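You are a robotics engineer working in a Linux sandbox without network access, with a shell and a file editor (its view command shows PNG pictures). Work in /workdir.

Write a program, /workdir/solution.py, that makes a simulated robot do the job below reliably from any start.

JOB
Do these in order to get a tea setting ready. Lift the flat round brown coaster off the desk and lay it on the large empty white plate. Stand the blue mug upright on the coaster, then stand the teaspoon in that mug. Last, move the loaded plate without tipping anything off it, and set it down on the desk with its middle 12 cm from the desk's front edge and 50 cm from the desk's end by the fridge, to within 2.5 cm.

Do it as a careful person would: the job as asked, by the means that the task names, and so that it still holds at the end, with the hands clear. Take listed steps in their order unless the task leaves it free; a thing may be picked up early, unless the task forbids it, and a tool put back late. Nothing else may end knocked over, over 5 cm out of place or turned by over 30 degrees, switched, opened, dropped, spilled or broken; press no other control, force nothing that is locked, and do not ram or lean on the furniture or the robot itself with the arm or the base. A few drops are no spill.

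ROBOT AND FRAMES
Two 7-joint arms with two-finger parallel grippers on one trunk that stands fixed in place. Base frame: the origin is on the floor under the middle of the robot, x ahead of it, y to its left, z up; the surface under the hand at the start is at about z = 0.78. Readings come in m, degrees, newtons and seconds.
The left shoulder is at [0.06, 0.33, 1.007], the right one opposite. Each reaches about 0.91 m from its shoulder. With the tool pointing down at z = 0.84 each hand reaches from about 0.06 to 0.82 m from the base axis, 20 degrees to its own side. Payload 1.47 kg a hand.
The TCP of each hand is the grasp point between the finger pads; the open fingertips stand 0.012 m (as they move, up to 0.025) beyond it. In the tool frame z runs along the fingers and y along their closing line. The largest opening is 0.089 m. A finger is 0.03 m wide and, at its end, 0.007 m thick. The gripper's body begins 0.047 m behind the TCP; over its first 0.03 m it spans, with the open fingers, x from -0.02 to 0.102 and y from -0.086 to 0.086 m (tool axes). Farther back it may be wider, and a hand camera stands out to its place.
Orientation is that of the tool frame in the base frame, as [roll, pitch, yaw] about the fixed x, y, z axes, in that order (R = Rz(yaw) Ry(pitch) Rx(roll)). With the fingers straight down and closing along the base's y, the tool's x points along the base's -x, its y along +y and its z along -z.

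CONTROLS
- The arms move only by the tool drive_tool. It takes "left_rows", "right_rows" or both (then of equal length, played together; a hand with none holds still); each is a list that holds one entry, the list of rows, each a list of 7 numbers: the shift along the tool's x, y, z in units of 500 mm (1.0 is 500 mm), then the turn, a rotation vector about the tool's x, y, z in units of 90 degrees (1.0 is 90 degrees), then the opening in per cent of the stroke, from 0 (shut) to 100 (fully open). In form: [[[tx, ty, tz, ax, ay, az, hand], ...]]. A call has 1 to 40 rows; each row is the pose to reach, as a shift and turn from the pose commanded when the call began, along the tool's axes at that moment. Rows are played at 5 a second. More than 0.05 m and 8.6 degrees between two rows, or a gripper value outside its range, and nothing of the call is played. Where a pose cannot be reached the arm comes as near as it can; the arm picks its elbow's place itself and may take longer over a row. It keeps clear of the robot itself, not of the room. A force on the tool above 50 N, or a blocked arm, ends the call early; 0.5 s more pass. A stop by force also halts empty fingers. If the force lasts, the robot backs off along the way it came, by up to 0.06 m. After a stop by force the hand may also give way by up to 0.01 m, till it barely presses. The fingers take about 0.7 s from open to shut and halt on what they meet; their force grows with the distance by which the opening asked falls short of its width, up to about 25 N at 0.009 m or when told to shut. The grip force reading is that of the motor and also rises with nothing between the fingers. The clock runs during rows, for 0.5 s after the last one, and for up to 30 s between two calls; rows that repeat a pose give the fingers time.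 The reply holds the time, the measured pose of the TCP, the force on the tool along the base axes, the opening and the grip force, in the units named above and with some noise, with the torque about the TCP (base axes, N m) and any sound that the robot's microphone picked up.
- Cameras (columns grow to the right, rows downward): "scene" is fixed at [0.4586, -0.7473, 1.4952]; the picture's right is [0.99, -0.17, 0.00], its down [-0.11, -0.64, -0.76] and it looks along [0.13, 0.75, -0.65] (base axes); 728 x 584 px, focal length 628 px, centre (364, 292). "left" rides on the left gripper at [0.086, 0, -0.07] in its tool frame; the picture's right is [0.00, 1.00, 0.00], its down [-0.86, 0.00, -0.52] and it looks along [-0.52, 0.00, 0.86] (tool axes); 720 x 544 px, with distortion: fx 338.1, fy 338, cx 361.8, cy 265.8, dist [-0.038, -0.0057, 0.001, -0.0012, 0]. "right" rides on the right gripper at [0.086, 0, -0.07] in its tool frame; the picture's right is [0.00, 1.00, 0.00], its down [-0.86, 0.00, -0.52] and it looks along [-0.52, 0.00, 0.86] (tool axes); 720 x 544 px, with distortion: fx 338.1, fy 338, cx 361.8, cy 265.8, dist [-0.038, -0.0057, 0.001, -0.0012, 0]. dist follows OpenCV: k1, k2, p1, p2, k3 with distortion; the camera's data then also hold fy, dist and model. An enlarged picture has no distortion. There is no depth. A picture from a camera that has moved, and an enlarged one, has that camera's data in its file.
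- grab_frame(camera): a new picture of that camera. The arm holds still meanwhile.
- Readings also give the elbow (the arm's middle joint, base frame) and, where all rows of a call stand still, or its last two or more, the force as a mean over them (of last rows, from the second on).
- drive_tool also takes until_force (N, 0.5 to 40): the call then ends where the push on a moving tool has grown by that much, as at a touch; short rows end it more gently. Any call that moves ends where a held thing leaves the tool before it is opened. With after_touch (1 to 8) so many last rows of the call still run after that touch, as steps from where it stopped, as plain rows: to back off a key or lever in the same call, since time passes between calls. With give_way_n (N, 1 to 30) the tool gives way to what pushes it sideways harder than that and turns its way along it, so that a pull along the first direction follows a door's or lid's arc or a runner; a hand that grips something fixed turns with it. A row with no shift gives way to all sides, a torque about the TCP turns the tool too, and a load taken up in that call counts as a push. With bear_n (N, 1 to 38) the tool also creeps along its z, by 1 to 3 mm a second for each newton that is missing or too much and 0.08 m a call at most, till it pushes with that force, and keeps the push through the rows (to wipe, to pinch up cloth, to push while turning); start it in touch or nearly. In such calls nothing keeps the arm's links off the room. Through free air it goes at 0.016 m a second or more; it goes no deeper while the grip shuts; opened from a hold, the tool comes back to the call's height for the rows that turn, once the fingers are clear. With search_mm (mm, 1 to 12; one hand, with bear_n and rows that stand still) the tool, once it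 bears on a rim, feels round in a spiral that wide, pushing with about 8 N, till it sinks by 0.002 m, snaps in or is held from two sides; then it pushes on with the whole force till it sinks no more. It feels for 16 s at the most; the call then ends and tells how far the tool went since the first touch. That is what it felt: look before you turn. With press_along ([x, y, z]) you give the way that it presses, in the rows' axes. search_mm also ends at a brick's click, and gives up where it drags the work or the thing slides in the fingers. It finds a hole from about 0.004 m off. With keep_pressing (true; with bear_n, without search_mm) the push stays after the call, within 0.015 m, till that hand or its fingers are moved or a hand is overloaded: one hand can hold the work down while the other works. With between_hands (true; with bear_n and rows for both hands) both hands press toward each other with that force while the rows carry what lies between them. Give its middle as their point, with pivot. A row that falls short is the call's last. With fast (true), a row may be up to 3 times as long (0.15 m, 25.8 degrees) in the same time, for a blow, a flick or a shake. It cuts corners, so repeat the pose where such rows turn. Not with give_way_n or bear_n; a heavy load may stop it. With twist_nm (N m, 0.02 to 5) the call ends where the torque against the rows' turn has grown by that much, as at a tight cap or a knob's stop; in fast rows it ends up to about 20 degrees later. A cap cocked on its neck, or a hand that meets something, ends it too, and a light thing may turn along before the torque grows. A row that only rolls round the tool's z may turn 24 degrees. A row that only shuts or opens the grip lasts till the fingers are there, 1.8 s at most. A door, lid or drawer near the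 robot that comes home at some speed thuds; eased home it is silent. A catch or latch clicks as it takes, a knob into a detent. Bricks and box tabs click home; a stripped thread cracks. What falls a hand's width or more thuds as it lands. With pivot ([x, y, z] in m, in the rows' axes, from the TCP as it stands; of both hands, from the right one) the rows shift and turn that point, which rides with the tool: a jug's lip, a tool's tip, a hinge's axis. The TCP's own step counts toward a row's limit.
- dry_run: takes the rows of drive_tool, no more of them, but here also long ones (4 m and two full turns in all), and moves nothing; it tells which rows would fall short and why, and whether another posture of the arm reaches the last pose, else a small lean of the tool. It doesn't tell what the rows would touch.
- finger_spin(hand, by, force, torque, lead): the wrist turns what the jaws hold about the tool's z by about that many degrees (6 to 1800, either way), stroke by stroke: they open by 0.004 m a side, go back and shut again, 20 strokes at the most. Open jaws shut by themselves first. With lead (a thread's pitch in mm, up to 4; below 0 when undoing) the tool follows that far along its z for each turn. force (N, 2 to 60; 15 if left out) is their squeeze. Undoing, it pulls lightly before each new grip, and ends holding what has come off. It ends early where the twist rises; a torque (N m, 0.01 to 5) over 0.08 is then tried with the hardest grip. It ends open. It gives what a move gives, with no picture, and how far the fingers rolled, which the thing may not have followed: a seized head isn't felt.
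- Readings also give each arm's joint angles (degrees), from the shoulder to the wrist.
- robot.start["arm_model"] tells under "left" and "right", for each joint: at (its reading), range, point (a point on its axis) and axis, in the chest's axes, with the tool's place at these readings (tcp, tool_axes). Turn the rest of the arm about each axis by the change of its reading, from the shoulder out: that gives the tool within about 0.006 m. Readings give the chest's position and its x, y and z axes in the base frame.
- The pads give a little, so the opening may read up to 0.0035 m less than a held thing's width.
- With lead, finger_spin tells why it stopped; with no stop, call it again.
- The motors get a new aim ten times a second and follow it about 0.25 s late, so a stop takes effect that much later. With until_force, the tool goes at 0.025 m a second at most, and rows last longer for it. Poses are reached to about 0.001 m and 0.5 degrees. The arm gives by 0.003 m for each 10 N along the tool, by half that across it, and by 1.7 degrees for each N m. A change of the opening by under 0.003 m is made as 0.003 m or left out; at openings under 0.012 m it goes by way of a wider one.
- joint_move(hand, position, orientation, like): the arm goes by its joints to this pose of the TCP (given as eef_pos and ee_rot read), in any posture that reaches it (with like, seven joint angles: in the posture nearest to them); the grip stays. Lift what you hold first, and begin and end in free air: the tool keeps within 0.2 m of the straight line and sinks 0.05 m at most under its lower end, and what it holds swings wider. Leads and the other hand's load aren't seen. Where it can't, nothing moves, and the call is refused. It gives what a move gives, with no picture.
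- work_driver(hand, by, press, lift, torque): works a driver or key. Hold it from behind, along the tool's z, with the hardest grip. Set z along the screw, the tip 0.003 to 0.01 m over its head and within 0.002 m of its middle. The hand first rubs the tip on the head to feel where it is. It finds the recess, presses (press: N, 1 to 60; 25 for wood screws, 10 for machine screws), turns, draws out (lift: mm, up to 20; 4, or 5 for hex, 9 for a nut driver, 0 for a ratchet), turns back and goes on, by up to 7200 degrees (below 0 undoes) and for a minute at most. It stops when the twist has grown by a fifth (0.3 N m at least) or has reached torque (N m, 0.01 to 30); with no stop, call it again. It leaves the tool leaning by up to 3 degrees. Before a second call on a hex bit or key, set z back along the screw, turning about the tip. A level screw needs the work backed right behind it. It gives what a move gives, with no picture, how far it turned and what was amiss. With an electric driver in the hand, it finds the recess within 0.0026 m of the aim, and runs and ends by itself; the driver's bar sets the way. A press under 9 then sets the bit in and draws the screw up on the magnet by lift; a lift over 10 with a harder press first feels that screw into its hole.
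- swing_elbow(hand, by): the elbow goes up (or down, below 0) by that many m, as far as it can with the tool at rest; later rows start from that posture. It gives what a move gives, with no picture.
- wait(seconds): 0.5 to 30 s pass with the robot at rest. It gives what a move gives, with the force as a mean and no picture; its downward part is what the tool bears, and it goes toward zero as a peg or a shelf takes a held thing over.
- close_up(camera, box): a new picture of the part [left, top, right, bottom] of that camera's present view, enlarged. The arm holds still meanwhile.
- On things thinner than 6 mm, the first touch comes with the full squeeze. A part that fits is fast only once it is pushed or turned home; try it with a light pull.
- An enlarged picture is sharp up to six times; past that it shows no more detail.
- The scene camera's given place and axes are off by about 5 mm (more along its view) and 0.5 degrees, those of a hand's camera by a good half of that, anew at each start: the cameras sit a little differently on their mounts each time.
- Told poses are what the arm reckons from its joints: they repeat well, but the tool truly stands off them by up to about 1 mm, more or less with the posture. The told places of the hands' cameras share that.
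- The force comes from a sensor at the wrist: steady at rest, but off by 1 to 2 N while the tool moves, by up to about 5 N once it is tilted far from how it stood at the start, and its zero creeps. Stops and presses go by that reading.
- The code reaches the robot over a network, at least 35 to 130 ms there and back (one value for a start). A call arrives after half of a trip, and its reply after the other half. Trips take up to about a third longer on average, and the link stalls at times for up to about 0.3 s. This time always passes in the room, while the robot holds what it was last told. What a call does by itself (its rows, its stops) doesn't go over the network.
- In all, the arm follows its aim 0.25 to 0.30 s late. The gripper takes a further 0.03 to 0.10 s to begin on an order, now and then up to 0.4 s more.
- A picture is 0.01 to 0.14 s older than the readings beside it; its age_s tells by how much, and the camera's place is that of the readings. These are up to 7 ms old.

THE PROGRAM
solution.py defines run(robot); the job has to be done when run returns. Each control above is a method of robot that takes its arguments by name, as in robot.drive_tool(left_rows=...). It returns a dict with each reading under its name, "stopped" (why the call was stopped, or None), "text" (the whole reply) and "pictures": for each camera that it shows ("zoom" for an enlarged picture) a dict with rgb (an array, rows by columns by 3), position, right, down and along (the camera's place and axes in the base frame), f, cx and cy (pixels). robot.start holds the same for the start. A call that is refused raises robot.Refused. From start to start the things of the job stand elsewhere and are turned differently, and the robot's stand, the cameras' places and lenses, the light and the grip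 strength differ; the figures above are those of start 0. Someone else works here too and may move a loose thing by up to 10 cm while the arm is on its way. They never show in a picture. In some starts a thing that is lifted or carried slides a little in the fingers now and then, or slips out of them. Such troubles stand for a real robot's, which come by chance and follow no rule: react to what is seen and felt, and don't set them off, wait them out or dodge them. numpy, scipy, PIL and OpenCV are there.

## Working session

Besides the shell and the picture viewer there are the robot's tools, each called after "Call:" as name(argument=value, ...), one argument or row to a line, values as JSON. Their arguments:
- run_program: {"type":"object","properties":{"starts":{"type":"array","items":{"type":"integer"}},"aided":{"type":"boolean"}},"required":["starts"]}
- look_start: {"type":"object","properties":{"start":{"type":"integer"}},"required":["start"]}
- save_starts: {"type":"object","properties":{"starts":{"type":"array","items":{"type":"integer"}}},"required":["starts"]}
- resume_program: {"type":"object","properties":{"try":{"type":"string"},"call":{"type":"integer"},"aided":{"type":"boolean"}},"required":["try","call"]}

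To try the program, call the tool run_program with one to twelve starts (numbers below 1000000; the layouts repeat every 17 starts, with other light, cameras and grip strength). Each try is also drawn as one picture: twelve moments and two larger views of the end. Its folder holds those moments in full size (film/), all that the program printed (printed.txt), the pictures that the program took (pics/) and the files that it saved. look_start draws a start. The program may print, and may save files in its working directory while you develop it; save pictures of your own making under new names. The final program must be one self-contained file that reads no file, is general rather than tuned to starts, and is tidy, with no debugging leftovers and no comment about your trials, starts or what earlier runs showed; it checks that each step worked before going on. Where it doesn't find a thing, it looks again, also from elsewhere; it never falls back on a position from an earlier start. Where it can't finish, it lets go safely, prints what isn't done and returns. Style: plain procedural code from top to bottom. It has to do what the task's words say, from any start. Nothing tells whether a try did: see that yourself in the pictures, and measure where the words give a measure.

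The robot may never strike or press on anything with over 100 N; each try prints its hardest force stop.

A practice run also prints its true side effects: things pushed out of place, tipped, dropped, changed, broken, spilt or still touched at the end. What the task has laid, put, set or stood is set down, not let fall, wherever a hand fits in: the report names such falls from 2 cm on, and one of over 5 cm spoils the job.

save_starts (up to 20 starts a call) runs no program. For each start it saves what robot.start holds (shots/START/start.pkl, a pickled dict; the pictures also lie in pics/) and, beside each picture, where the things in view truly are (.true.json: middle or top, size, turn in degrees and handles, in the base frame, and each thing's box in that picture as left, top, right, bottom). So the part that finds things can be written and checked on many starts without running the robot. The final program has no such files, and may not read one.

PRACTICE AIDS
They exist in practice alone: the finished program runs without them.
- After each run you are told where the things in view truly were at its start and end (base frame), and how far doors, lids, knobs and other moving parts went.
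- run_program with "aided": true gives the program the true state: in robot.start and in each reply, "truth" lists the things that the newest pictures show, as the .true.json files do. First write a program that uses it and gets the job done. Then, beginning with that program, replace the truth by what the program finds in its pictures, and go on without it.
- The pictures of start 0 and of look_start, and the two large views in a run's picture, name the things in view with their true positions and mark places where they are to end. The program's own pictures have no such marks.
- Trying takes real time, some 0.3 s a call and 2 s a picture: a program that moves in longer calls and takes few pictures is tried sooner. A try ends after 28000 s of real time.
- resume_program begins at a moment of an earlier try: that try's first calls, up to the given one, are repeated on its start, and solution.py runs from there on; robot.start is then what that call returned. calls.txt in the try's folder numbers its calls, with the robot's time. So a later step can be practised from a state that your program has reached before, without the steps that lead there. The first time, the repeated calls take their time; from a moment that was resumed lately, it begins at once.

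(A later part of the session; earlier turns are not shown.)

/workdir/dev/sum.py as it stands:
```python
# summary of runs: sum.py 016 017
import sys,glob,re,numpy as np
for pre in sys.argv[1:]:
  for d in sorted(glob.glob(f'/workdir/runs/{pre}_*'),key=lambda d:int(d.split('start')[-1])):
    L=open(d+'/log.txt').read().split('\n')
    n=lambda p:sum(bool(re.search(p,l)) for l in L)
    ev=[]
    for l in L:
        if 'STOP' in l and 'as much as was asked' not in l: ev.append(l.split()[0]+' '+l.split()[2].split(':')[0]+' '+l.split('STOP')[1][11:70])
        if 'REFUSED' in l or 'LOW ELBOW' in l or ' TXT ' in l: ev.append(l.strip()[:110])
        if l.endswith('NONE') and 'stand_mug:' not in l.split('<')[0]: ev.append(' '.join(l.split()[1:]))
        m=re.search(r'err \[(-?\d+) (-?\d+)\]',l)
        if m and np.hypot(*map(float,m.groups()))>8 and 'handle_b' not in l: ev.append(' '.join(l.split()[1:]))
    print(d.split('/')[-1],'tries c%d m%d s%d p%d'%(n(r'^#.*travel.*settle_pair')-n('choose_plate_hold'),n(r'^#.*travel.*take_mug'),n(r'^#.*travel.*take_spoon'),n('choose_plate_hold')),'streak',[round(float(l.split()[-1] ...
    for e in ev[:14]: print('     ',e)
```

```bash
cd /workdir; ls dev; wc -l dev/p*.py; python3 dev/sum.py 017
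```

```text
base.py
data.py
e1.py
e2.py
e3.py
e4.py
left0.png
left1.png
left2.png
lg.sh
m.png
mask0left.png
mask0right.png
mask0scene.png
mask1left.png
mask1right.png
mask1scene.png
mask2left.png
mask2right.png
mask2scene.png
mk.sh
mont.py
old
ov.py
p0_head.py
p1_see.py
p2_move.py
p3_job.py
p9_dbg.py
pic.py
right0.png
right1.png
right2.png
scene0.png
scene1.png
scene2.png
sum.py
t1.py
t10.py
t11.py
t12.py
t13.py
t14.py
t15.py
t16.py
t2.py
t3.py
t4.py
t5.py
t6.py
t7.py
t8.py
t9.py
x0.py
x1.py
x2.py
x3.py
  146 dev/p0_head.py
  280 dev/p1_see.py
  221 dev/p2_move.py
  493 dev/p3_job.py
   66 dev/p9_dbg.py
   12 dev/pic.py
 1218 total
017_start0 tries c1 m2 s1 p1 streak [0.08, 0.08, 0.3, 0.19] ['The tea setting is ready.', 'END calls 152 t 223.2']
      mug search:606<lay_coaster:814 lrs #9 [0.932 0.132] 0.58 err [-3 -12]
      mug search:608<lay_coaster:814 lrs #9 [0.930 0.133] 0.66 err [-5 -10]
      mug handle_bearing:684<mug_posts:690 l #7 NONE
      mug search:606<find_standing_mug:928 lrs #36 [0.931 0.133] 0.60 err [-4 -11]
      mug search:608<find_standing_mug:928 lrs #36 [0.931 0.134] 0.65 err [-4 -10]
      mug handle_bearing:684<stand_mug:954 l #34 NONE
      mug handle_bearing:684<take_mug:881 l #34 NONE
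      LOW ELBOW left [0.3522, 0.2858, 1.0461]
      LOW ELBOW left [0.3521, 0.286, 1.047]
      #48 take_mug  row 6 (left hand): the held thing left the tool; the comma
      mug search:606<find_standing_mug:928 lrs #55 [0.930 0.143] 0.62 err [-3 -10]
      mug search:608<find_standing_mug:928 lrs #55 [0.929 0.144] 0.66 err [-4 -9]
      mug handle_bearing:684<stand_mug:954 l #53 NONE
      mug handle_bearing:684<take_mug:881 l #53 NONE
017_start7 tries c1 m1 s1 p1 streak [0.06, 0.05, 0.27, 0.23] ['The tea setting is ready.', 'END calls 135 t 229.1']
      [0.5170 0.1770] yaw -0.0 err [7 7]
      mug handle_bearing:684<mug_posts:690 l #7 NONE
      mug handle_bearing:684<stand_mug:954 l #35 NONE
      mug handle_bearing:684<take_mug:881 l #35 NONE
      LOW ELBOW left [0.3471, 0.2561, 1.0371]
      LOW ELBOW left [0.3469, 0.256, 1.038]
      mug search:606<find_standing_mug:928 lrs #61 [0.808 -0.008] 0.67 err [12 4]
      mug search:608<find_standing_mug:928 lrs #61 [0.807 -0.007] 0.69 err [11 6]
      mug insert_spoon:1034<stand_spoon:1062 l #78 [0.800 -0.005] 0.69 err [4 8]
      LOW ELBOW right [0.22, -0.579, 1.041]
      mug drift:628<insert_spoon:1038 l #85 [0.800 -0.005] 0.71 err [5 7]
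      LOW ELBOW right [0.3511, -0.3941, 1.0069]
      LOW ELBOW right [0.3512, -0.394, 1.0082]
      LOW ELBOW right [0.3282, -0.456, 1.0351]
017_start12 tries c1 m2 s1 p1 streak [0.07, 0.06, 0.24, 0.3] ['The tea setting is ready.', 'END calls 146 t 234.6']
      mug take_mug:876<stand_mug:957 l #42 NONE
      mug search:606<find_standing_mug:928 lrs #73 [0.747 -0.033] 0.63 err [12 2]
      mug search:608<find_standing_mug:928 lrs #73 [0.747 -0.033] 0.73 err [12 2]
      mug search:606<find_standing_mug:928 lrs #106 [0.745 -0.036] 0.65 err [10 -1]
      mug search:608<find_standing_mug:928 lrs #106 [0.746 -0.036] 0.69 err [11 -2]
      plate settle_pair:744<move_plate:1111 lr #122 [0.734 -0.049] 0.35 err [-2 -8]
017_start13 tries c2 m1 s3 p1 streak [0.07, 0.07, 0.07, 0.07, 0.27, 0.23] ['The tea setting is ready.', 'END calls 197 t 325.4']
      coaster search:606<lay_coaster:811 lrs #9 [0.430 0.019] 0.66 err [7 5]
      coaster settle_pair:744<lay_coaster:816 lr #22 NONE
      plate carry_mug:904<stand_mug:959 r #69 [0.705 -0.041] 0.86 err [-1 8]
      mug search:606<find_standing_mug:928 lrs #80 [0.717 -0.036] 0.61 err [12 7]
      mug search:608<find_standing_mug:928 lrs #80 [0.716 -0.036] 0.71 err [11 6]
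      #98 go_between  row 6 (right hand): the held thing left the tool; the comm
      #120 go_between  row 5 (right hand): the held thing left the tool; the comm
      mug search:606<find_standing_mug:928 lrs #157 [0.716 -0.037] 0.57 err [10 6]
      mug search:608<find_standing_mug:928 lrs #157 [0.715 -0.037] 0.67 err [10 5]
```

```bash
cd /workdir; cat dev/p0_head.py dev/p1_see.py
```

```text
"""Tea setting: coaster onto the plate, mug onto the coaster, teaspoon into the mug, plate to its place.

The coaster is wider than the jaws, so it is carried between the lower pads of both hands. The mug is
pinched by its wall, the teaspoon by the end of its handle, and the loaded plate by its rim with both hands.
Lengths are in metres, angles in degrees, and places in the base frame unless said otherwise.
"""
import cv2
import numpy as np
from scipy.optimize import least_squares
from scipy.spatial.transform import Rotation

HANDS = ("left", "right")
UP = np.array([0.0, 0.0, 1.0])

FROM_FRONT, FROM_END = 0.12, 0.50
DESK_HEIGHT, DESK_DEPTH = 0.78, 0.68
WORK_AREA = (0.28, 1.06, -0.72, 0.66)
COASTER_R, COASTER_H = 0.050, 0.006
PLATE_R, PLATE_H, PLATE_FLOOR = 0.099, 0.020, 0.006
MUG_R, MUG_H, HANDLE_R = 0.039, 0.095, 0.077
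MUG_BASE = PLATE_FLOOR + COASTER_H
SPOON_L = 0.140

CLEAR, HOVER, CARRY = 0.25, 0.125, 0.035
ATTEMPTS = 8
STROKE = 0.0888
FINGER_W = 0.030

# What is known during one run: the robot, its last readings, and where things were last seen.
S = {}


class GiveUp(Exception):
    """A step could not be done."""


# ---------------------------------------------------------------- geometry

def unit(v):
    return np.asarray(v, float) / np.linalg.norm(v)


def heading(yaw):
    return np.array([np.cos(np.radians(yaw)), np.sin(np.radians(yaw)), 0.0])


def bearing(v):
    return float(np.degrees(np.arctan2(v[1], v[0])))


def wrap(angle):
    return (angle + 180.0) % 360.0 - 180.0


def turn(axis, angle):
    return cv2.Rodrigues(np.asarray(axis, float) * np.radians(angle))[0]


def at(place, height):
    """The point that high above the desk."""
    return np.array([place[0], place[1], S["desk"] + height])


def apart(a, b):
    return float(np.hypot(a[0] - b[0], a[1] - b[1]))


def tilted(yaw, tilt):
    """Tool axes with the fingers swung from straight down toward yaw, the camera ahead and on top."""
    return turn(UP, yaw) @ turn([0, 1, 0], -tilt) @ np.diag([1.0, -1.0, -1.0])


def tip_length(opening):
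    """How far the fingertips stand beyond the TCP; they swing on links as they shut."""
    return np.sqrt(0.055 ** 2 - (opening / 2 - 0.0089) ** 2) - 0.030


# ---------------------------------------------------------------- readings and the arm's model

def pose(hand):
    r = S["readings"]
    return (np.array(r[hand + "_eef_pos"], float),
            Rotation.from_euler("xyz", r[hand + "_ee_rot"], degrees=True).as_matrix())


def reading(hand, name):
    return np.array(S["readings"][hand + "_" + name], float)


def load_arms(start):
    axes, chest = np.array(start["chest axes"]).T, np.array(start["chest position"])
    S["arm"] = {}
    for hand in HANDS:
        m = start["arm_model"][hand]
        u, _, v = np.linalg.svd(axes @ np.array(m["tool_axes"]).T)
        S["arm"][hand] = {"at": np.array(m["at"]), "range": np.array(m["range"]),
                          "axis": [unit(axes @ a) for a in m["axis"]],
                          "point": [axes @ p + chest for p in m["point"]],
                          "tcp": axes @ m["tcp"] + chest, "tool": u @ v}


def forward(hand, joints):
    """The tool's place and axes, and each joint's axis and point, at these joint angles."""
    arm = S["arm"][hand]
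    rot, shift, axes, points = np.eye(3), np.zeros(3), [], []
    for axis, point, change in zip(arm["axis"], arm["point"], joints - arm["at"]):
        axes.append(rot @ axis)
        points.append(rot @ point + shift)
        step = turn(axis, change)
        shift = shift + rot @ (point - step @ point)
        rot = rot @ step
    return rot @ arm["tcp"] + shift, rot @ arm["tool"], np.array(axes), np.array(points)


def shoulder(hand):
    return S["arm"][hand]["point"][0]


def side_of(hand):
    return 1 if hand == "left" else -1


def other(hand):
    return HANDS[hand == "left"]


def posture(hand, p, R):
    """Joint angles that reach a pose with the elbow up and the wrist as little wound as can be."""
    arm, outward = S["arm"][hand], bearing(p - shoulder(hand))
    roll = np.clip(wrap(outward - 90 - bearing(R[:, 1])), -160, 160)
    rest = np.array([outward * arm["axis"][0][2], 5, 0, 110, 0, 60, roll])

    def misfit(joints):
        tcp, tool = forward(hand, joints)[:2]
        return np.r_[100 * (tcp - p), 20 * (tool - R).ravel(), (joints - rest) * (0, 0, 0.01, 0, 0.002, 0, 0)]

    return least_squares(misfit, rest, bounds=(arm["range"] + (12, -12)).T, max_nfev=40).x


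def spare_reach(hand, p, R):
    """How much farther the arm could stretch its wrist with the tool at this pose."""
    d = p - 0.2468 * R[:, 2] - shoulder(hand)
    ahead = d @ R[:, 2]
    return 0.6488 - np.hypot(ahead, np.linalg.norm(d - ahead * R[:, 2]) - 0.076)


# ---------------------------------------------------------------- pictures

def project(pic, points):
    """Pixels of points; those behind the camera land far outside the picture."""
    d = np.asarray(points, float) - pic["position"]
    depth = np.maximum(d @ pic["along"], 1e-3)
    x, y = d @ pic["right"] / depth, d @ pic["down"] / depth
    if pic.get("dist") is not None:
        k1, k2, p1, p2, k3 = pic["dist"]
        r2 = np.minimum(x * x + y * y, 2.5)
        k = 1 + k1 * r2 + k2 * r2 ** 2 + k3 * r2 ** 3
        a, b = np.clip(x, -2, 2), np.clip(y, -2, 2)
        x, y = x * k + 2 * p1 * a * b + p2 * (r2 + 2 * a * a), y * k + p1 * (r2 + 2 * b * b) + 2 * p2 * a * b
    pixels = np.stack([pic["cx"] + pic["f"] * x, pic["cy"] + pic.get("fy", pic["f"]) * y], -1)
    return np.clip(pixels, -9000, 9000)


def hand_parts(opening):
    """Corners of the convex parts of a hand, in the tool frame: fingers, links, body, camera."""
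    half, tip = opening / 2, tip_length(opening)
    parts = []
    for s in (1, -1):
        finger = [(half - 0.001, tip + 0.001), (half + 0.008, tip + 0.001), (half - 0.001, tip - 0.04),
                  (half + 0.014, tip - 0.04)]
        links = [(half, tip - 0.036), (half + 0.016, tip - 0.03), (half + 0.043, tip - 0.058),
                 (half + 0.04, -0.06), (half / 2, -0.055)]
        for outline in (finger, links):
            parts.append([(x, s * y, z) for x in (-0.0165, 0.0165) for y, z in outline])
    parts.append([(x, y, z) for x in (-0.022, 0.022) for y in (-0.06, 0.06) for z in (-0.046, -0.06)])
    parts.append([(x, y, z) for x in (-0.06, 0.04) for y in (-0.05, 0.05) for z in (-0.07, -0.17)])
    parts.append([(x, y, z) for x in (0.03, 0.108) for y in (-0.022, 0.022) for z in (-0.05, -0.11)])
    return [np.array(p) for p in parts]


def unhidden(pic, camera):
    """Mask of the pixels that the robot itself does not cover."""
    mask = np.ones(pic["rgb"].shape[:2], np.uint8)
    cube = np.array([(x, y, z) for x in (-1, 1) for y in (-1, 1) for z in (-1, 1)])
    for hand in HANDS:
        p, R = pose(hand)
        parts = [p + part @ R.T for part in hand_parts(float(reading(hand, "opening")))]
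        if hand == camera:
            parts = parts[:5]
        else:
            chain = [*forward(hand, reading(hand, "joint angles"))[3][[0, 3, 4, 6]], p - 0.18 * R[:, 2]]
            parts += [np.vstack([a + 0.055 * cube, b + 0.055 * cube]) for a, b in zip(chain, chain[1:])]
        for part in parts:
            part = part[(part - pic["position"]) @ pic["along"] > 0.01]
            if len(part) > 2:
                cv2.fillConvexPoly(mask, cv2.convexHull(project(pic, part).astype(np.int32)), 0)
    return cv2.erode(mask, np.ones((9, 9), np.uint8), borderType=cv2.BORDER_CONSTANT, borderValue=0)


def grid(area, step, height, pad=0.0):
    x, y = np.meshgrid(np.arange(area[0] - pad, area[1] + pad, step),
                       np.arange(area[2] - pad, area[3] + pad, step), indexing="ij")
    return np.stack([x, y, np.full_like(x, S["desk"] + height)], -1)


def sample(pic, points):
    """Colours at an array (rows, columns, 3) of points, and which of them are in plain view."""
    pixels = project(pic, points).astype(np.float32)
    return (cv2.remap(pic["colour"], pixels, None, cv2.INTER_LINEAR, borderMode=cv2.BORDER_REPLICATE),
            cv2.remap(pic["free"], pixels, None, cv2.INTER_NEAREST).astype(np.float32))


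def develop(pic, camera):
    """Add log brightness, redness and blueness, each taken against the desk as that camera shows it."""
    pic = {k: np.asarray(v) if isinstance(v, list) else v for k, v in pic.items()}
    r, g, b = cv2.split(np.log(cv2.GaussianBlur(pic["rgb"].astype(np.float32), (0, 0), 0.8) + 2))
    pic["colour"] = cv2.merge([(r + g + b) / 3, r - g, b - g])
    pic["free"] = unhidden(pic, camera)
    if camera not in S["desk colour"]:
        colour, seen = sample(pic, grid((0.42, 0.9, -0.4, 0.45), 0.005, 0))
        if seen.mean() > 0.1:
            S["desk colour"][camera] = np.median(colour[seen > 0], axis=0)
    pic["colour"] -= S["desk colour"].get(camera, np.median(pic["colour"], axis=(0, 1)))
    return pic


def ramp(x, low, high):
    return np.clip((x - low) / (high - low), 0, 1).astype(np.float32)


def spread(image, kernel):
    return cv2.filter2D(image, -1, kernel.astype(np.float32), borderType=cv2.BORDER_CONSTANT)


def offsets(reach, step):
    n = int(reach / step) + 1
    return np.mgrid[-n:n + 1, -n:n + 1] * step


def ring_mean(value, seen, inner, outer, step):
    """Mean of value over the visible part of a ring about each cell, and the visible share of that ring."""
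    r = np.hypot(*offsets(outer, step))
    kernel = (r >= inner) & (r <= outer)
    kernel = kernel / kernel.sum()
    share = spread(seen, kernel)
    return spread(value * seen, kernel) / np.maximum(share, 0.15), share


def circle_votes(colour, seen, radius, step, contrast):
    """For each cell, how much of the visible circle about it runs along an edge."""
    smooth = cv2.GaussianBlur(colour * np.float32([1, 1.5, 1.5]), (0, 0), 0.9)
    gx, gy = cv2.Sobel(smooth, -1, 0, 1) / 8, cv2.Sobel(smooth, -1, 1, 0) / 8
    size = np.sqrt((gx * gx + gy * gy).sum(-1)) + 1e-6
    weight = seen * size / (size + contrast) / size ** 2
    x, y = offsets(radius + 3 * step, step)
    kernel = np.exp(-((np.hypot(x, y) - radius) / (1.2 * step)) ** 2)
    kernel /= kernel.sum()
    twice = 2 * np.arctan2(y, x)
    votes = (spread((gx * gx - gy * gy).sum(-1) * weight, kernel * np.cos(twice))
             + spread(2 * (gx * gy).sum(-1) * weight, kernel * np.sin(twice)))
    return votes / np.maximum(spread(seen, kernel), 0.3)


def on_desk(points, margin):
    """Which points lie over the desk, at least margin inside its front edge, its end and the wall."""
    d = points - S["corner"]
    depth = d @ S["inward"]
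    return (depth > margin) & (depth < DESK_DEPTH - margin) & (d @ S["along"] > margin)


def within(points, area):
    x, y = points[..., 0], points[..., 1]
    return (x >= area[0]) & (x <= area[1]) & (y >= area[2]) & (y <= area[3]) & on_desk(points, 0.0)


def peak(points, score):
    best = np.unravel_index(np.argmax(score), score.shape)
    return {"at": points[best], "score": float(score[best])}


# ---------------------------------------------------------------- finding things
# Each finder searches an area of one picture and gives the best match with a score of up to 1.

def find_coaster(pic, area, step, base=0.0):
    points = grid(area, step, base + COASTER_H / 2, COASTER_R + 0.02)
    colour, seen = sample(pic, points)
    cork = ramp(colour[..., 1], 0.07, 0.17) * ramp(-colour[..., 2], 0.08, 0.2)
    inside, share = ring_mean(cork, seen, 0, COASTER_R - 0.003, step)
    outside, _ = ring_mean(cork, seen, COASTER_R + 0.005, COASTER_R + 0.015, step)
    edge = circle_votes(cv2.merge([cork] * 3), seen, COASTER_R, step, 0.15)
    score = (inside - outside) * ramp(share, 0.2, 0.4) * (0.5 + edge.clip(0, 0.7) / 1.4)
    return peak(points, score * within(points, area))


def find_plate(pic, area, step, base=0.0):
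    points = grid(area, step, base + PLATE_H - 0.001, PLATE_R + 0.03)
    colour, seen = sample(pic, points)
    tint = cv2.GaussianBlur(colour[..., 2], (0, 0), 0.002 / step)
    plain = ramp(-np.abs(colour[..., 1]), -0.16, -0.08) * ramp(-np.abs(tint - 0.07), -0.25, -0.15)
    inside, share = ring_mean(tint, seen * plain, PLATE_R - 0.025, PLATE_R - 0.004, step)
    outside, _ = ring_mean(tint, seen * plain, PLATE_R + 0.004, PLATE_R + 0.025, step)
    score = (ramp(inside - outside, 0.0, 0.05) * ramp(share, 0.1, 0.3)
             * circle_votes(colour, seen, PLATE_R, step, 0.008))
    return peak(points, score * within(points, area))


def blueness(colour):
    return colour[..., 2] - colour[..., 1]


def find_mouth(pic, area, step, base=0.0, walled=False):
    """The round white mouth of the upright mug; walled also asks for the blue wall below it."""
    points = grid(area, step, base + MUG_H, MUG_R + 0.01)
    colour, seen = sample(pic, points)
    tinted, _ = ring_mean(ramp(blueness(colour), 0.3, 0.55), seen, 0, MUG_R - 0.008, step)
    rim = circle_votes(colour, seen, MUG_R - 0.0015, step, 0.02) * (1 - tinted) * within(points, area)
    if not walled:
        return peak(points, rim)
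    cells = np.argsort(-rim, axis=None)[:4000]
    tops = points.reshape(-1, 3)[cells]
    facing = np.arctan2(*(pic["position"] - tops).T[[1, 0]])[:, None] + np.radians(np.arange(-50, 51, 20))
    ring = MUG_R * np.stack([np.cos(facing), np.sin(facing), 0 * facing], -1)
    colour, seen = sample(pic, np.hstack([tops[:, None] + ring - UP * down for down in (0.015, 0.04, 0.06, 0.08)]))
    blue = (ramp(blueness(colour), 0.6, 1.0) * seen).sum(1) / np.maximum(seen.sum(1), 6)
    return peak(tops, rim.ravel()[cells] * blue)


def find_mug(pic, area, step, base=0.0):
    """The upright mug. Close to where it is known to be its mouth is enough, as the wall hardly shows from above."""
    return find_mouth(pic, area, step, base, walled=area[1] - area[0] > 0.15)


def handle_votes(pic, top):
    """For each of 72 bearings, the evidence that the mug's handle points that way."""
    arc = np.radians(np.arange(-60, 61, 15))
    out, down = MUG_R + 0.032 * np.cos(arc), 0.042 - 0.027 * np.sin(arc)
    points = top + np.array([np.outer(out, heading(a)) - np.outer(down, UP) for a in range(0, 360, 5)])
    colour, seen = sample(pic, points)
    body = [top + (MUG_R + 0.004) * heading(a) - UP * z for a in range(0, 360, 20) for z in (-0.002, MUG_H)]
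    outline = cv2.convexHull(project(pic, body).astype(np.float32))
    clear = [[cv2.pointPolygonTest(outline, (float(u), float(v)), False) < 0 for u, v in row]
             for row in project(pic, points)]
    return ((ramp(blueness(colour), 0.25, 0.6) - 0.4) * seen * clear).mean(1)


def streak_in_mug(pic, top):
    """The strength of the edges that run outward in the mouth seen from above; an empty mug shows only rings."""
    x, y = offsets(MUG_R, 0.001)
    light = cv2.GaussianBlur(sample(pic, top + np.stack([x, y, 0 * x], -1))[0][..., 0], (0, 0), 1.0)
    (gx, gy), r = np.gradient(light), np.hypot(x, y) + 1e-9
    return float(np.percentile((np.abs(gx * y - gy * x) / r)[r < 0.027], 97))


def spoon_shape(x, y, grow=0.0):
    """Bowl and handle of the teaspoon, with its middle at the origin and the bowl toward +x."""
    bowl = ((x - 0.047) / (0.023 + grow)) ** 2 + (y / (0.0145 + grow)) ** 2 < 1
    handle = (x > -SPOON_L / 2 - grow) & (x < 0.026) & (np.abs(y) < 0.003 - 0.02 * x + grow)
    return bowl, handle & ~bowl


def find_spoon(pic, area, step, base=0.0, yaws=range(0, 360, 6)):
    """The lying teaspoon: a spoon-shaped patch of glints and dark streaks, other than the plate's rim and shadow."""
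    points = grid(area, step, base + 0.007, SPOON_L / 2 + 0.03)
    colour, seen = sample(pic, points)
    from_plate = np.linalg.norm((points - S["last"]["plate"])[..., :2], axis=-1)
    seen *= on_desk(points, 0.006) & (np.abs(from_plate - PLATE_R - 0.006) > 0.011)
    light = np.clip(colour[..., 0] * 60 + 160, 0, 255).astype(np.uint8)
    ground = cv2.medianBlur(light, int(0.025 / step) * 2 + 1).astype(np.float32)
    streaks = cv2.morphologyEx(light, cv2.MORPH_GRADIENT, np.ones((3, 3), np.uint8)) / 60
    odd = np.maximum(ramp(np.abs(light - ground) / 60, 0.07, 0.25), ramp(streaks, 0.12, 0.35)) * seen
    foreign = np.maximum.reduce([odd, ramp(np.abs(blueness(colour)), 0.25, 0.45), ramp(160 - ground, 50, 70)])
    foreign = foreign * seen + 0.25 * (1 - seen)
    x, y = offsets(SPOON_L / 2 + 0.03, step)
    wanted, hits = within(points, area), []
    for yaw in yaws:
        c, s, _ = heading(yaw)
        u, v = c * x + s * y, c * y - s * x
        bowl, handle = spoon_shape(u, v)
        border = np.any(spoon_shape(u, v, 0.02), 0) & ~np.any(spoon_shape(u, v, 0.005), 0)
        ends = (np.abs(v) < 0.006) & (np.abs(np.abs(u) - SPOON_L / 2 - 0.017) < 0.011)
        score = (np.sqrt((spread(odd, bowl / bowl.sum()) * spread(odd, handle / handle.sum())).clip(0))
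                 - spread(foreign, border / border.sum() + 0.4 * ends / ends.sum()))
        hits.append(dict(peak(points, score * wanted), yaw=float(yaw)))
    return max(hits, key=lambda hit: hit["score"])


def find_edge(pic, start, outward, length, span):
    """The straight edge of the desk that is met going from start toward the bearing outward.

    The edge is followed over span to either side. It gives a point on it, its outward bearing and a score.
    """
    step, best = 0.002, {"score": -1.0}
    out, side = np.meshgrid(np.arange(0, length, step), np.arange(-span, span, 2 * step), indexing="ij")
    for yaw in outward + np.arange(-15, 15.1, 0.5):
        points = at(start, 0) + out[..., None] * heading(yaw) + side[..., None] * heading(yaw + 90)
        colour, seen = sample(pic, points)
        colour = cv2.blur(colour, (3, 1))
        inner, outer = colour[:-3], colour[3:]
        desk = ramp(-np.abs(inner[..., 1:]).sum(-1), -0.25, -0.12) * ramp(inner[..., 0], -1.0, -0.6)
        change = np.maximum(inner[..., 0] - outer[..., 0], 1.5 * np.abs(inner - outer)[..., 1:].sum(-1))
        both = seen[:-3] * seen[3:]
        count = np.maximum(both.sum(1), 0.4 * both.shape[1])
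        score = (desk * change / (change + 0.15) * both).sum(1) / count
        row = int(np.argmax(score))
        if score[row] > best["score"]:
            best = {"at": at(start, 0) + heading(yaw) * (row + 1.5) * step, "yaw": yaw, "score": float(score[row])}
    return best




def map_clutter(pics):
    """Heights, cell by cell, of what all pictures agree on: blue things, dark flat things and dark brown bottles."""
    def agreed(test, height):
        points = grid(WORK_AREA, 0.01, height)
        colour, seen = map(np.array, zip(*(sample(pic, points) for pic in pics)))
        return (test(colour) | (seen == 0)).all(0) & (seen.sum(0) >= 2) & on_desk(points, 0.02)

    def widened(mask, cells):
        solid = cv2.erode(mask.astype(np.uint8), np.ones((2, 2), np.uint8))
        return cv2.dilate(solid, cv2.getStructuringElement(cv2.MORPH_ELLIPSE, (2 * cells + 1,) * 2))

    layers = [agreed(lambda c: blueness(c) > 0.25, h) * (h + 0.005) for h in np.arange(0.005, 0.06, 0.01)]
    dark = agreed(lambda c: (c[..., 0] < -0.45) & (c[..., 1] < 0.05), 0.003)
    brown = np.any([agreed(lambda c: (c[..., 0] < -0.35) & (c[..., 1] > 0.08), h) for h in (0.005, 0.02, 0.035)], 0)
    return np.max([*layers, 0.012 * widened(dark, 1), 0.22 * widened(brown, 2)], 0)
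```

```bash
cd /workdir; cat dev/p2_move.py
```

```text
# ---------------------------------------------------------------- moving

def call(control, **arguments):
    reply = getattr(S["robot"], control)(**arguments)
    if "left_eef_pos" in reply:
        S["readings"] = reply
    return reply


def gap(a, b):
    """Distance and angle between two poses."""
    return np.linalg.norm(a[0] - b[0]), np.degrees(Rotation.from_matrix(a[1].T @ b[1]).magnitude())


def blend(a, b, s):
    swing = Rotation.from_matrix(a[1].T @ b[1]).as_rotvec()
    return a[0] + s * (b[0] - a[0]), a[1] @ Rotation.from_rotvec(s * swing).as_matrix()


def play(steps, openings, **options):
    """Play up to 40 steps {hand: pose} as one call and keep track of the commanded poses.

    Gives the reason why the hands did not arrive, or None.
    """
    rows = {}
    for hand in steps[0]:
        p0, R0 = S["aim"][hand]
        rows[hand + "_rows"] = [[
            [*(R0.T @ (step[hand][0] - p0) / 0.5).tolist(),
             *(Rotation.from_matrix(R0.T @ step[hand][1]).as_rotvec(degrees=True) / 90).tolist(),
             float(np.clip(100 * opening[hand] / STROKE, 0, 100))] for step, opening in zip(steps, openings)]]
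    stopped = call("drive_tool", **rows, **options)["stopped"]
    trouble = stopped
    for hand in steps[0]:
        now, aim = pose(hand), steps[-1][hand]
        if stopped:
            line = [S["aim"][hand]] + [step[hand] for step in steps]
            line = [blend(a, b, s) for a, b in zip(line, line[1:]) for s in np.linspace(0, 1, 11)]
            aim = min(line, key=lambda q: np.dot(gap(q, now), (1, 0.0005)))
        off, angle = gap(aim, now)
        if off > 0.007 or angle > 3:
            aim, trouble = now, trouble or "fell short"
        S["aim"][hand], S["opening"][hand] = aim, openings[-1][hand]
    return trouble


def glide(path, speed=0.2, spin=35.0, opening=None, rest=0, **options):
    """Follow path(s) -> {hand: pose} from s = 0 to 1, easing in and out; the grip may change on the way."""
    probe = [path(s) for s in np.linspace(0, 1, 6)]
    seconds = max(np.max(np.sum([gap(a[hand], b[hand]) for a, b in zip(probe, probe[1:])], 0) / (speed, spin))
                  for hand in probe[0])
    count = int(np.ceil(max(1.0, 5 * 1.3 * seconds)))
    ramp_up = np.minimum(1, np.minimum(np.arange(count) + 1, count - np.arange(count)) / (1 + 0.2 * count))
    steps = [path(s) for s in [*(np.cumsum(ramp_up) / ramp_up.sum()), *[1.0] * rest]]
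    openings = [{hand: S["opening"][hand] if opening is None else opening for hand in probe[0]}] * len(steps)
    for first in range(0, len(steps), 40):
        trouble = play(steps[first:first + 40], openings[first:first + 40], **options)
        if trouble:
            return trouble
    return None


def move(goals, **options):
    """Go straight to {hand: pose}."""
    start = dict(S["aim"])
    return glide(lambda s: {hand: blend(start[hand], goal, s) for hand, goal in goals.items()}, **options)


def shifted(poses, by):
    return {hand: (p + by, R) for hand, (p, R) in poses.items()}


def shift(hands, by, **options):
    return move(shifted({hand: S["aim"][hand] for hand in hands}, np.asarray(by, float)), **options)


def grip(hands, opening):
    return shift(hands, np.zeros(3), opening=opening, rest=2)


def creep(goals, force=5.0, **options):
    """Go slowly to {hand: pose}; a touch on the way ends it."""
    return move(goals, speed=0.025, until_force=force, **options)


def feel_down(hands, distance, force=3.0):
    """Go down slowly until something is touched, and tell whether it was."""
    return bool(shift(hands, -UP * distance, speed=0.018, until_force=force))


def holds(hand):
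    """Whether the shut fingers have something between them."""
    return S["opening"][hand] == 0 and reading(hand, "opening") > 0.0015


def rise(hands):
    """Go straight up, clear of everything on the desk; a stretched arm draws back as it needs to."""
    for _ in range(3):
        goals = {}
        for hand in hands:
            p, R = S["aim"][hand]
            if p[2] < S["desk"] + CLEAR - 0.015:
                p = at(p, CLEAR)
                goals[hand] = (p + heading(bearing(shoulder(hand) - p)) * max(0, 0.02 - spare_reach(hand, p, R)), R)
        if not goals:
            return
        move(goals, speed=0.15)
    raise GiveUp("a hand does not come free")


def swing(hand, p, R):
    """Go to a pose high over the desk by the joints, or by rows where the joints find no way."""
    try:
        stopped = call("joint_move", hand=hand, position=p.tolist(), like=posture(hand, p, R).tolist(),
                       orientation=Rotation.from_matrix(R).as_euler("xyz", degrees=True).tolist())["stopped"]
    except S["robot"].Refused:
        return move({hand: (p, R)})
    S["aim"][hand] = pose(hand) if stopped else (p, R)
    return stopped


def travel(goals, opening):
    """Bring the empty hands from above to {hand: pose}, no lower than HOVER. Gives the trouble, or None."""
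    rise(goals)
    order = list(goals)
    if len(order) == 2 and goals["right"][0][1] < S["aim"]["right"][0][1]:
        order.reverse()
    for hand in order:
        p, R = goals[hand]
        swing(hand, at(p, max(CLEAR, p[2] - S["desk"])), R)
    return move(goals, speed=0.15, opening=opening, rest=1)


# ---------------------------------------------------------------- looking

# Places from which a parked hand's camera sees the desk: ahead, to its own side, tilt, and lean toward the middle.
LOOKOUTS = ((0.42, 0.38, 40, 18), (0.55, 0.25, 45, 0), (0.42, 0.36, 22, 0), (0.58, 0.40, 20, 10))


def park(hands, lookout=LOOKOUTS[0]):
    ahead, aside, tilt, lean = lookout
    goals = {hand: (at((ahead, aside * side_of(hand)), 0.34), turn(heading(0), -side_of(hand) * lean) @ tilted(0, tilt))
             for hand in hands}
    goals = {hand: goal for hand, goal in goals.items() if np.dot(gap(goal, S["aim"][hand]), (1, 0.002)) > 0.01}
    if goals:
        travel(goals, STROKE)


def look(*cameras):
    return [develop(call("grab_frame", camera=camera)["pictures"][camera], camera) for camera in cameras]


def survey(lookout=LOOKOUTS[0]):
    park(HANDS, lookout)
    S["views"] = look("left", "right", "scene")
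    S["clutter"] = map_clutter(S["views"])


def spot(name, pics, near=None, reach=0.05, **options):
    """Where the pictures show that thing, within reach of near or anywhere on the desk; None if nowhere."""
    finder, in_passing, up_close = {"coaster": (find_coaster, 0.5, 0.4), "plate": (find_plate, 0.4, 0.3),
                                    "mug": (find_mug, 0.3, 0.52), "teaspoon": (find_spoon, 0.63, 0.58)}[name]
    area = WORK_AREA if near is None else (near[0] - reach, near[0] + reach, near[1] - reach, near[1] + reach)
    step, needed = (0.0025, in_passing) if area[1] - area[0] > 0.15 else (0.0012, up_close)
    hits = [dict(finder(pic, area, step, **options), camera=pic["position"]) for pic in pics]
    hits = [hit for hit in hits if hit["score"] > needed]
    if not hits:
        return None
    hits = max(([hit for hit in hits if apart(hit["at"], one["at"]) < 0.04] for one in hits),
               key=lambda agreeing: sum(hit["score"] ** 2 for hit in agreeing))
    weights = [hit["score"] ** 2 / (0.05 + np.linalg.norm(hit["camera"] - hit["at"]) ** 2) ** 2 for hit in hits]
    return dict(hits[np.argmax(weights)], at=np.average([hit["at"] for hit in hits], 0, weights))


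def search(name, **options):
    """Find a thing in the last survey, else from the other lookouts; round about its last place, if it has one."""
    for lookout in (None, *LOOKOUTS[1:]):
        if lookout:
            survey(lookout)
        found = spot(name, S["views"], S["last"].get(name), 0.15 if name == "plate" else 0.35, **options)
        if found:
            found = spot(name, S["views"], found["at"], 0.04, **options) or found
            S["last"][name] = found["at"]
            return found
    raise GiveUp("the " + name + " is not to be seen")


def nearer_hand(place):
    return min(HANDS, key=lambda hand: apart(place, shoulder(hand)))


def look_down(place):
    """A picture from straight above that place."""
    hand = nearer_hand(place)
    yaw = bearing(place - shoulder(hand))
    travel({hand: (at(place, CLEAR) - 0.038 * heading(yaw), tilted(yaw, 31))}, STROKE)
    return look(hand)


def drift(name, hand, before, **options):
    """How far a thing has moved since the parked hand's camera saw it at before; None if it is not seen."""
    now = before and spot(name, look(hand), before["at"], **options)
    return now["at"] - before["at"] if now else None


def measure_desk():
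    """Find the desk's front edge and its end by the fridge, and from them the plate's goal."""
    for lookout in ((0.42, 0.36, 25, 0), (0.48, 0.45, 15, 0), (0.54, 0.30, 30, -10)):
        park(["left"], lookout)
        pic, = look("left")
        front = find_edge(pic, (0.6, 0.2), 180, 0.4, 0.3)
        end = find_edge(pic, front["at"] - 0.27 * heading(front["yaw"]), front["yaw"] - 90, 0.7, 0.17)
        if min(front["score"], end["score"]) > 0.3 and abs(wrap(front["yaw"] - end["yaw"] - 90)) < 4:
            break
    else:
        raise GiveUp("the desk's edges are not to be seen")
    S["inward"], S["along"] = -heading(front["yaw"]), heading(front["yaw"] + 90)
    S["corner"] = front["at"] + S["along"] * ((end["at"] - front["at"]) @ S["along"])
    S["goal"] = S["corner"] + FROM_FRONT * S["inward"] + FROM_END * S["along"]
```

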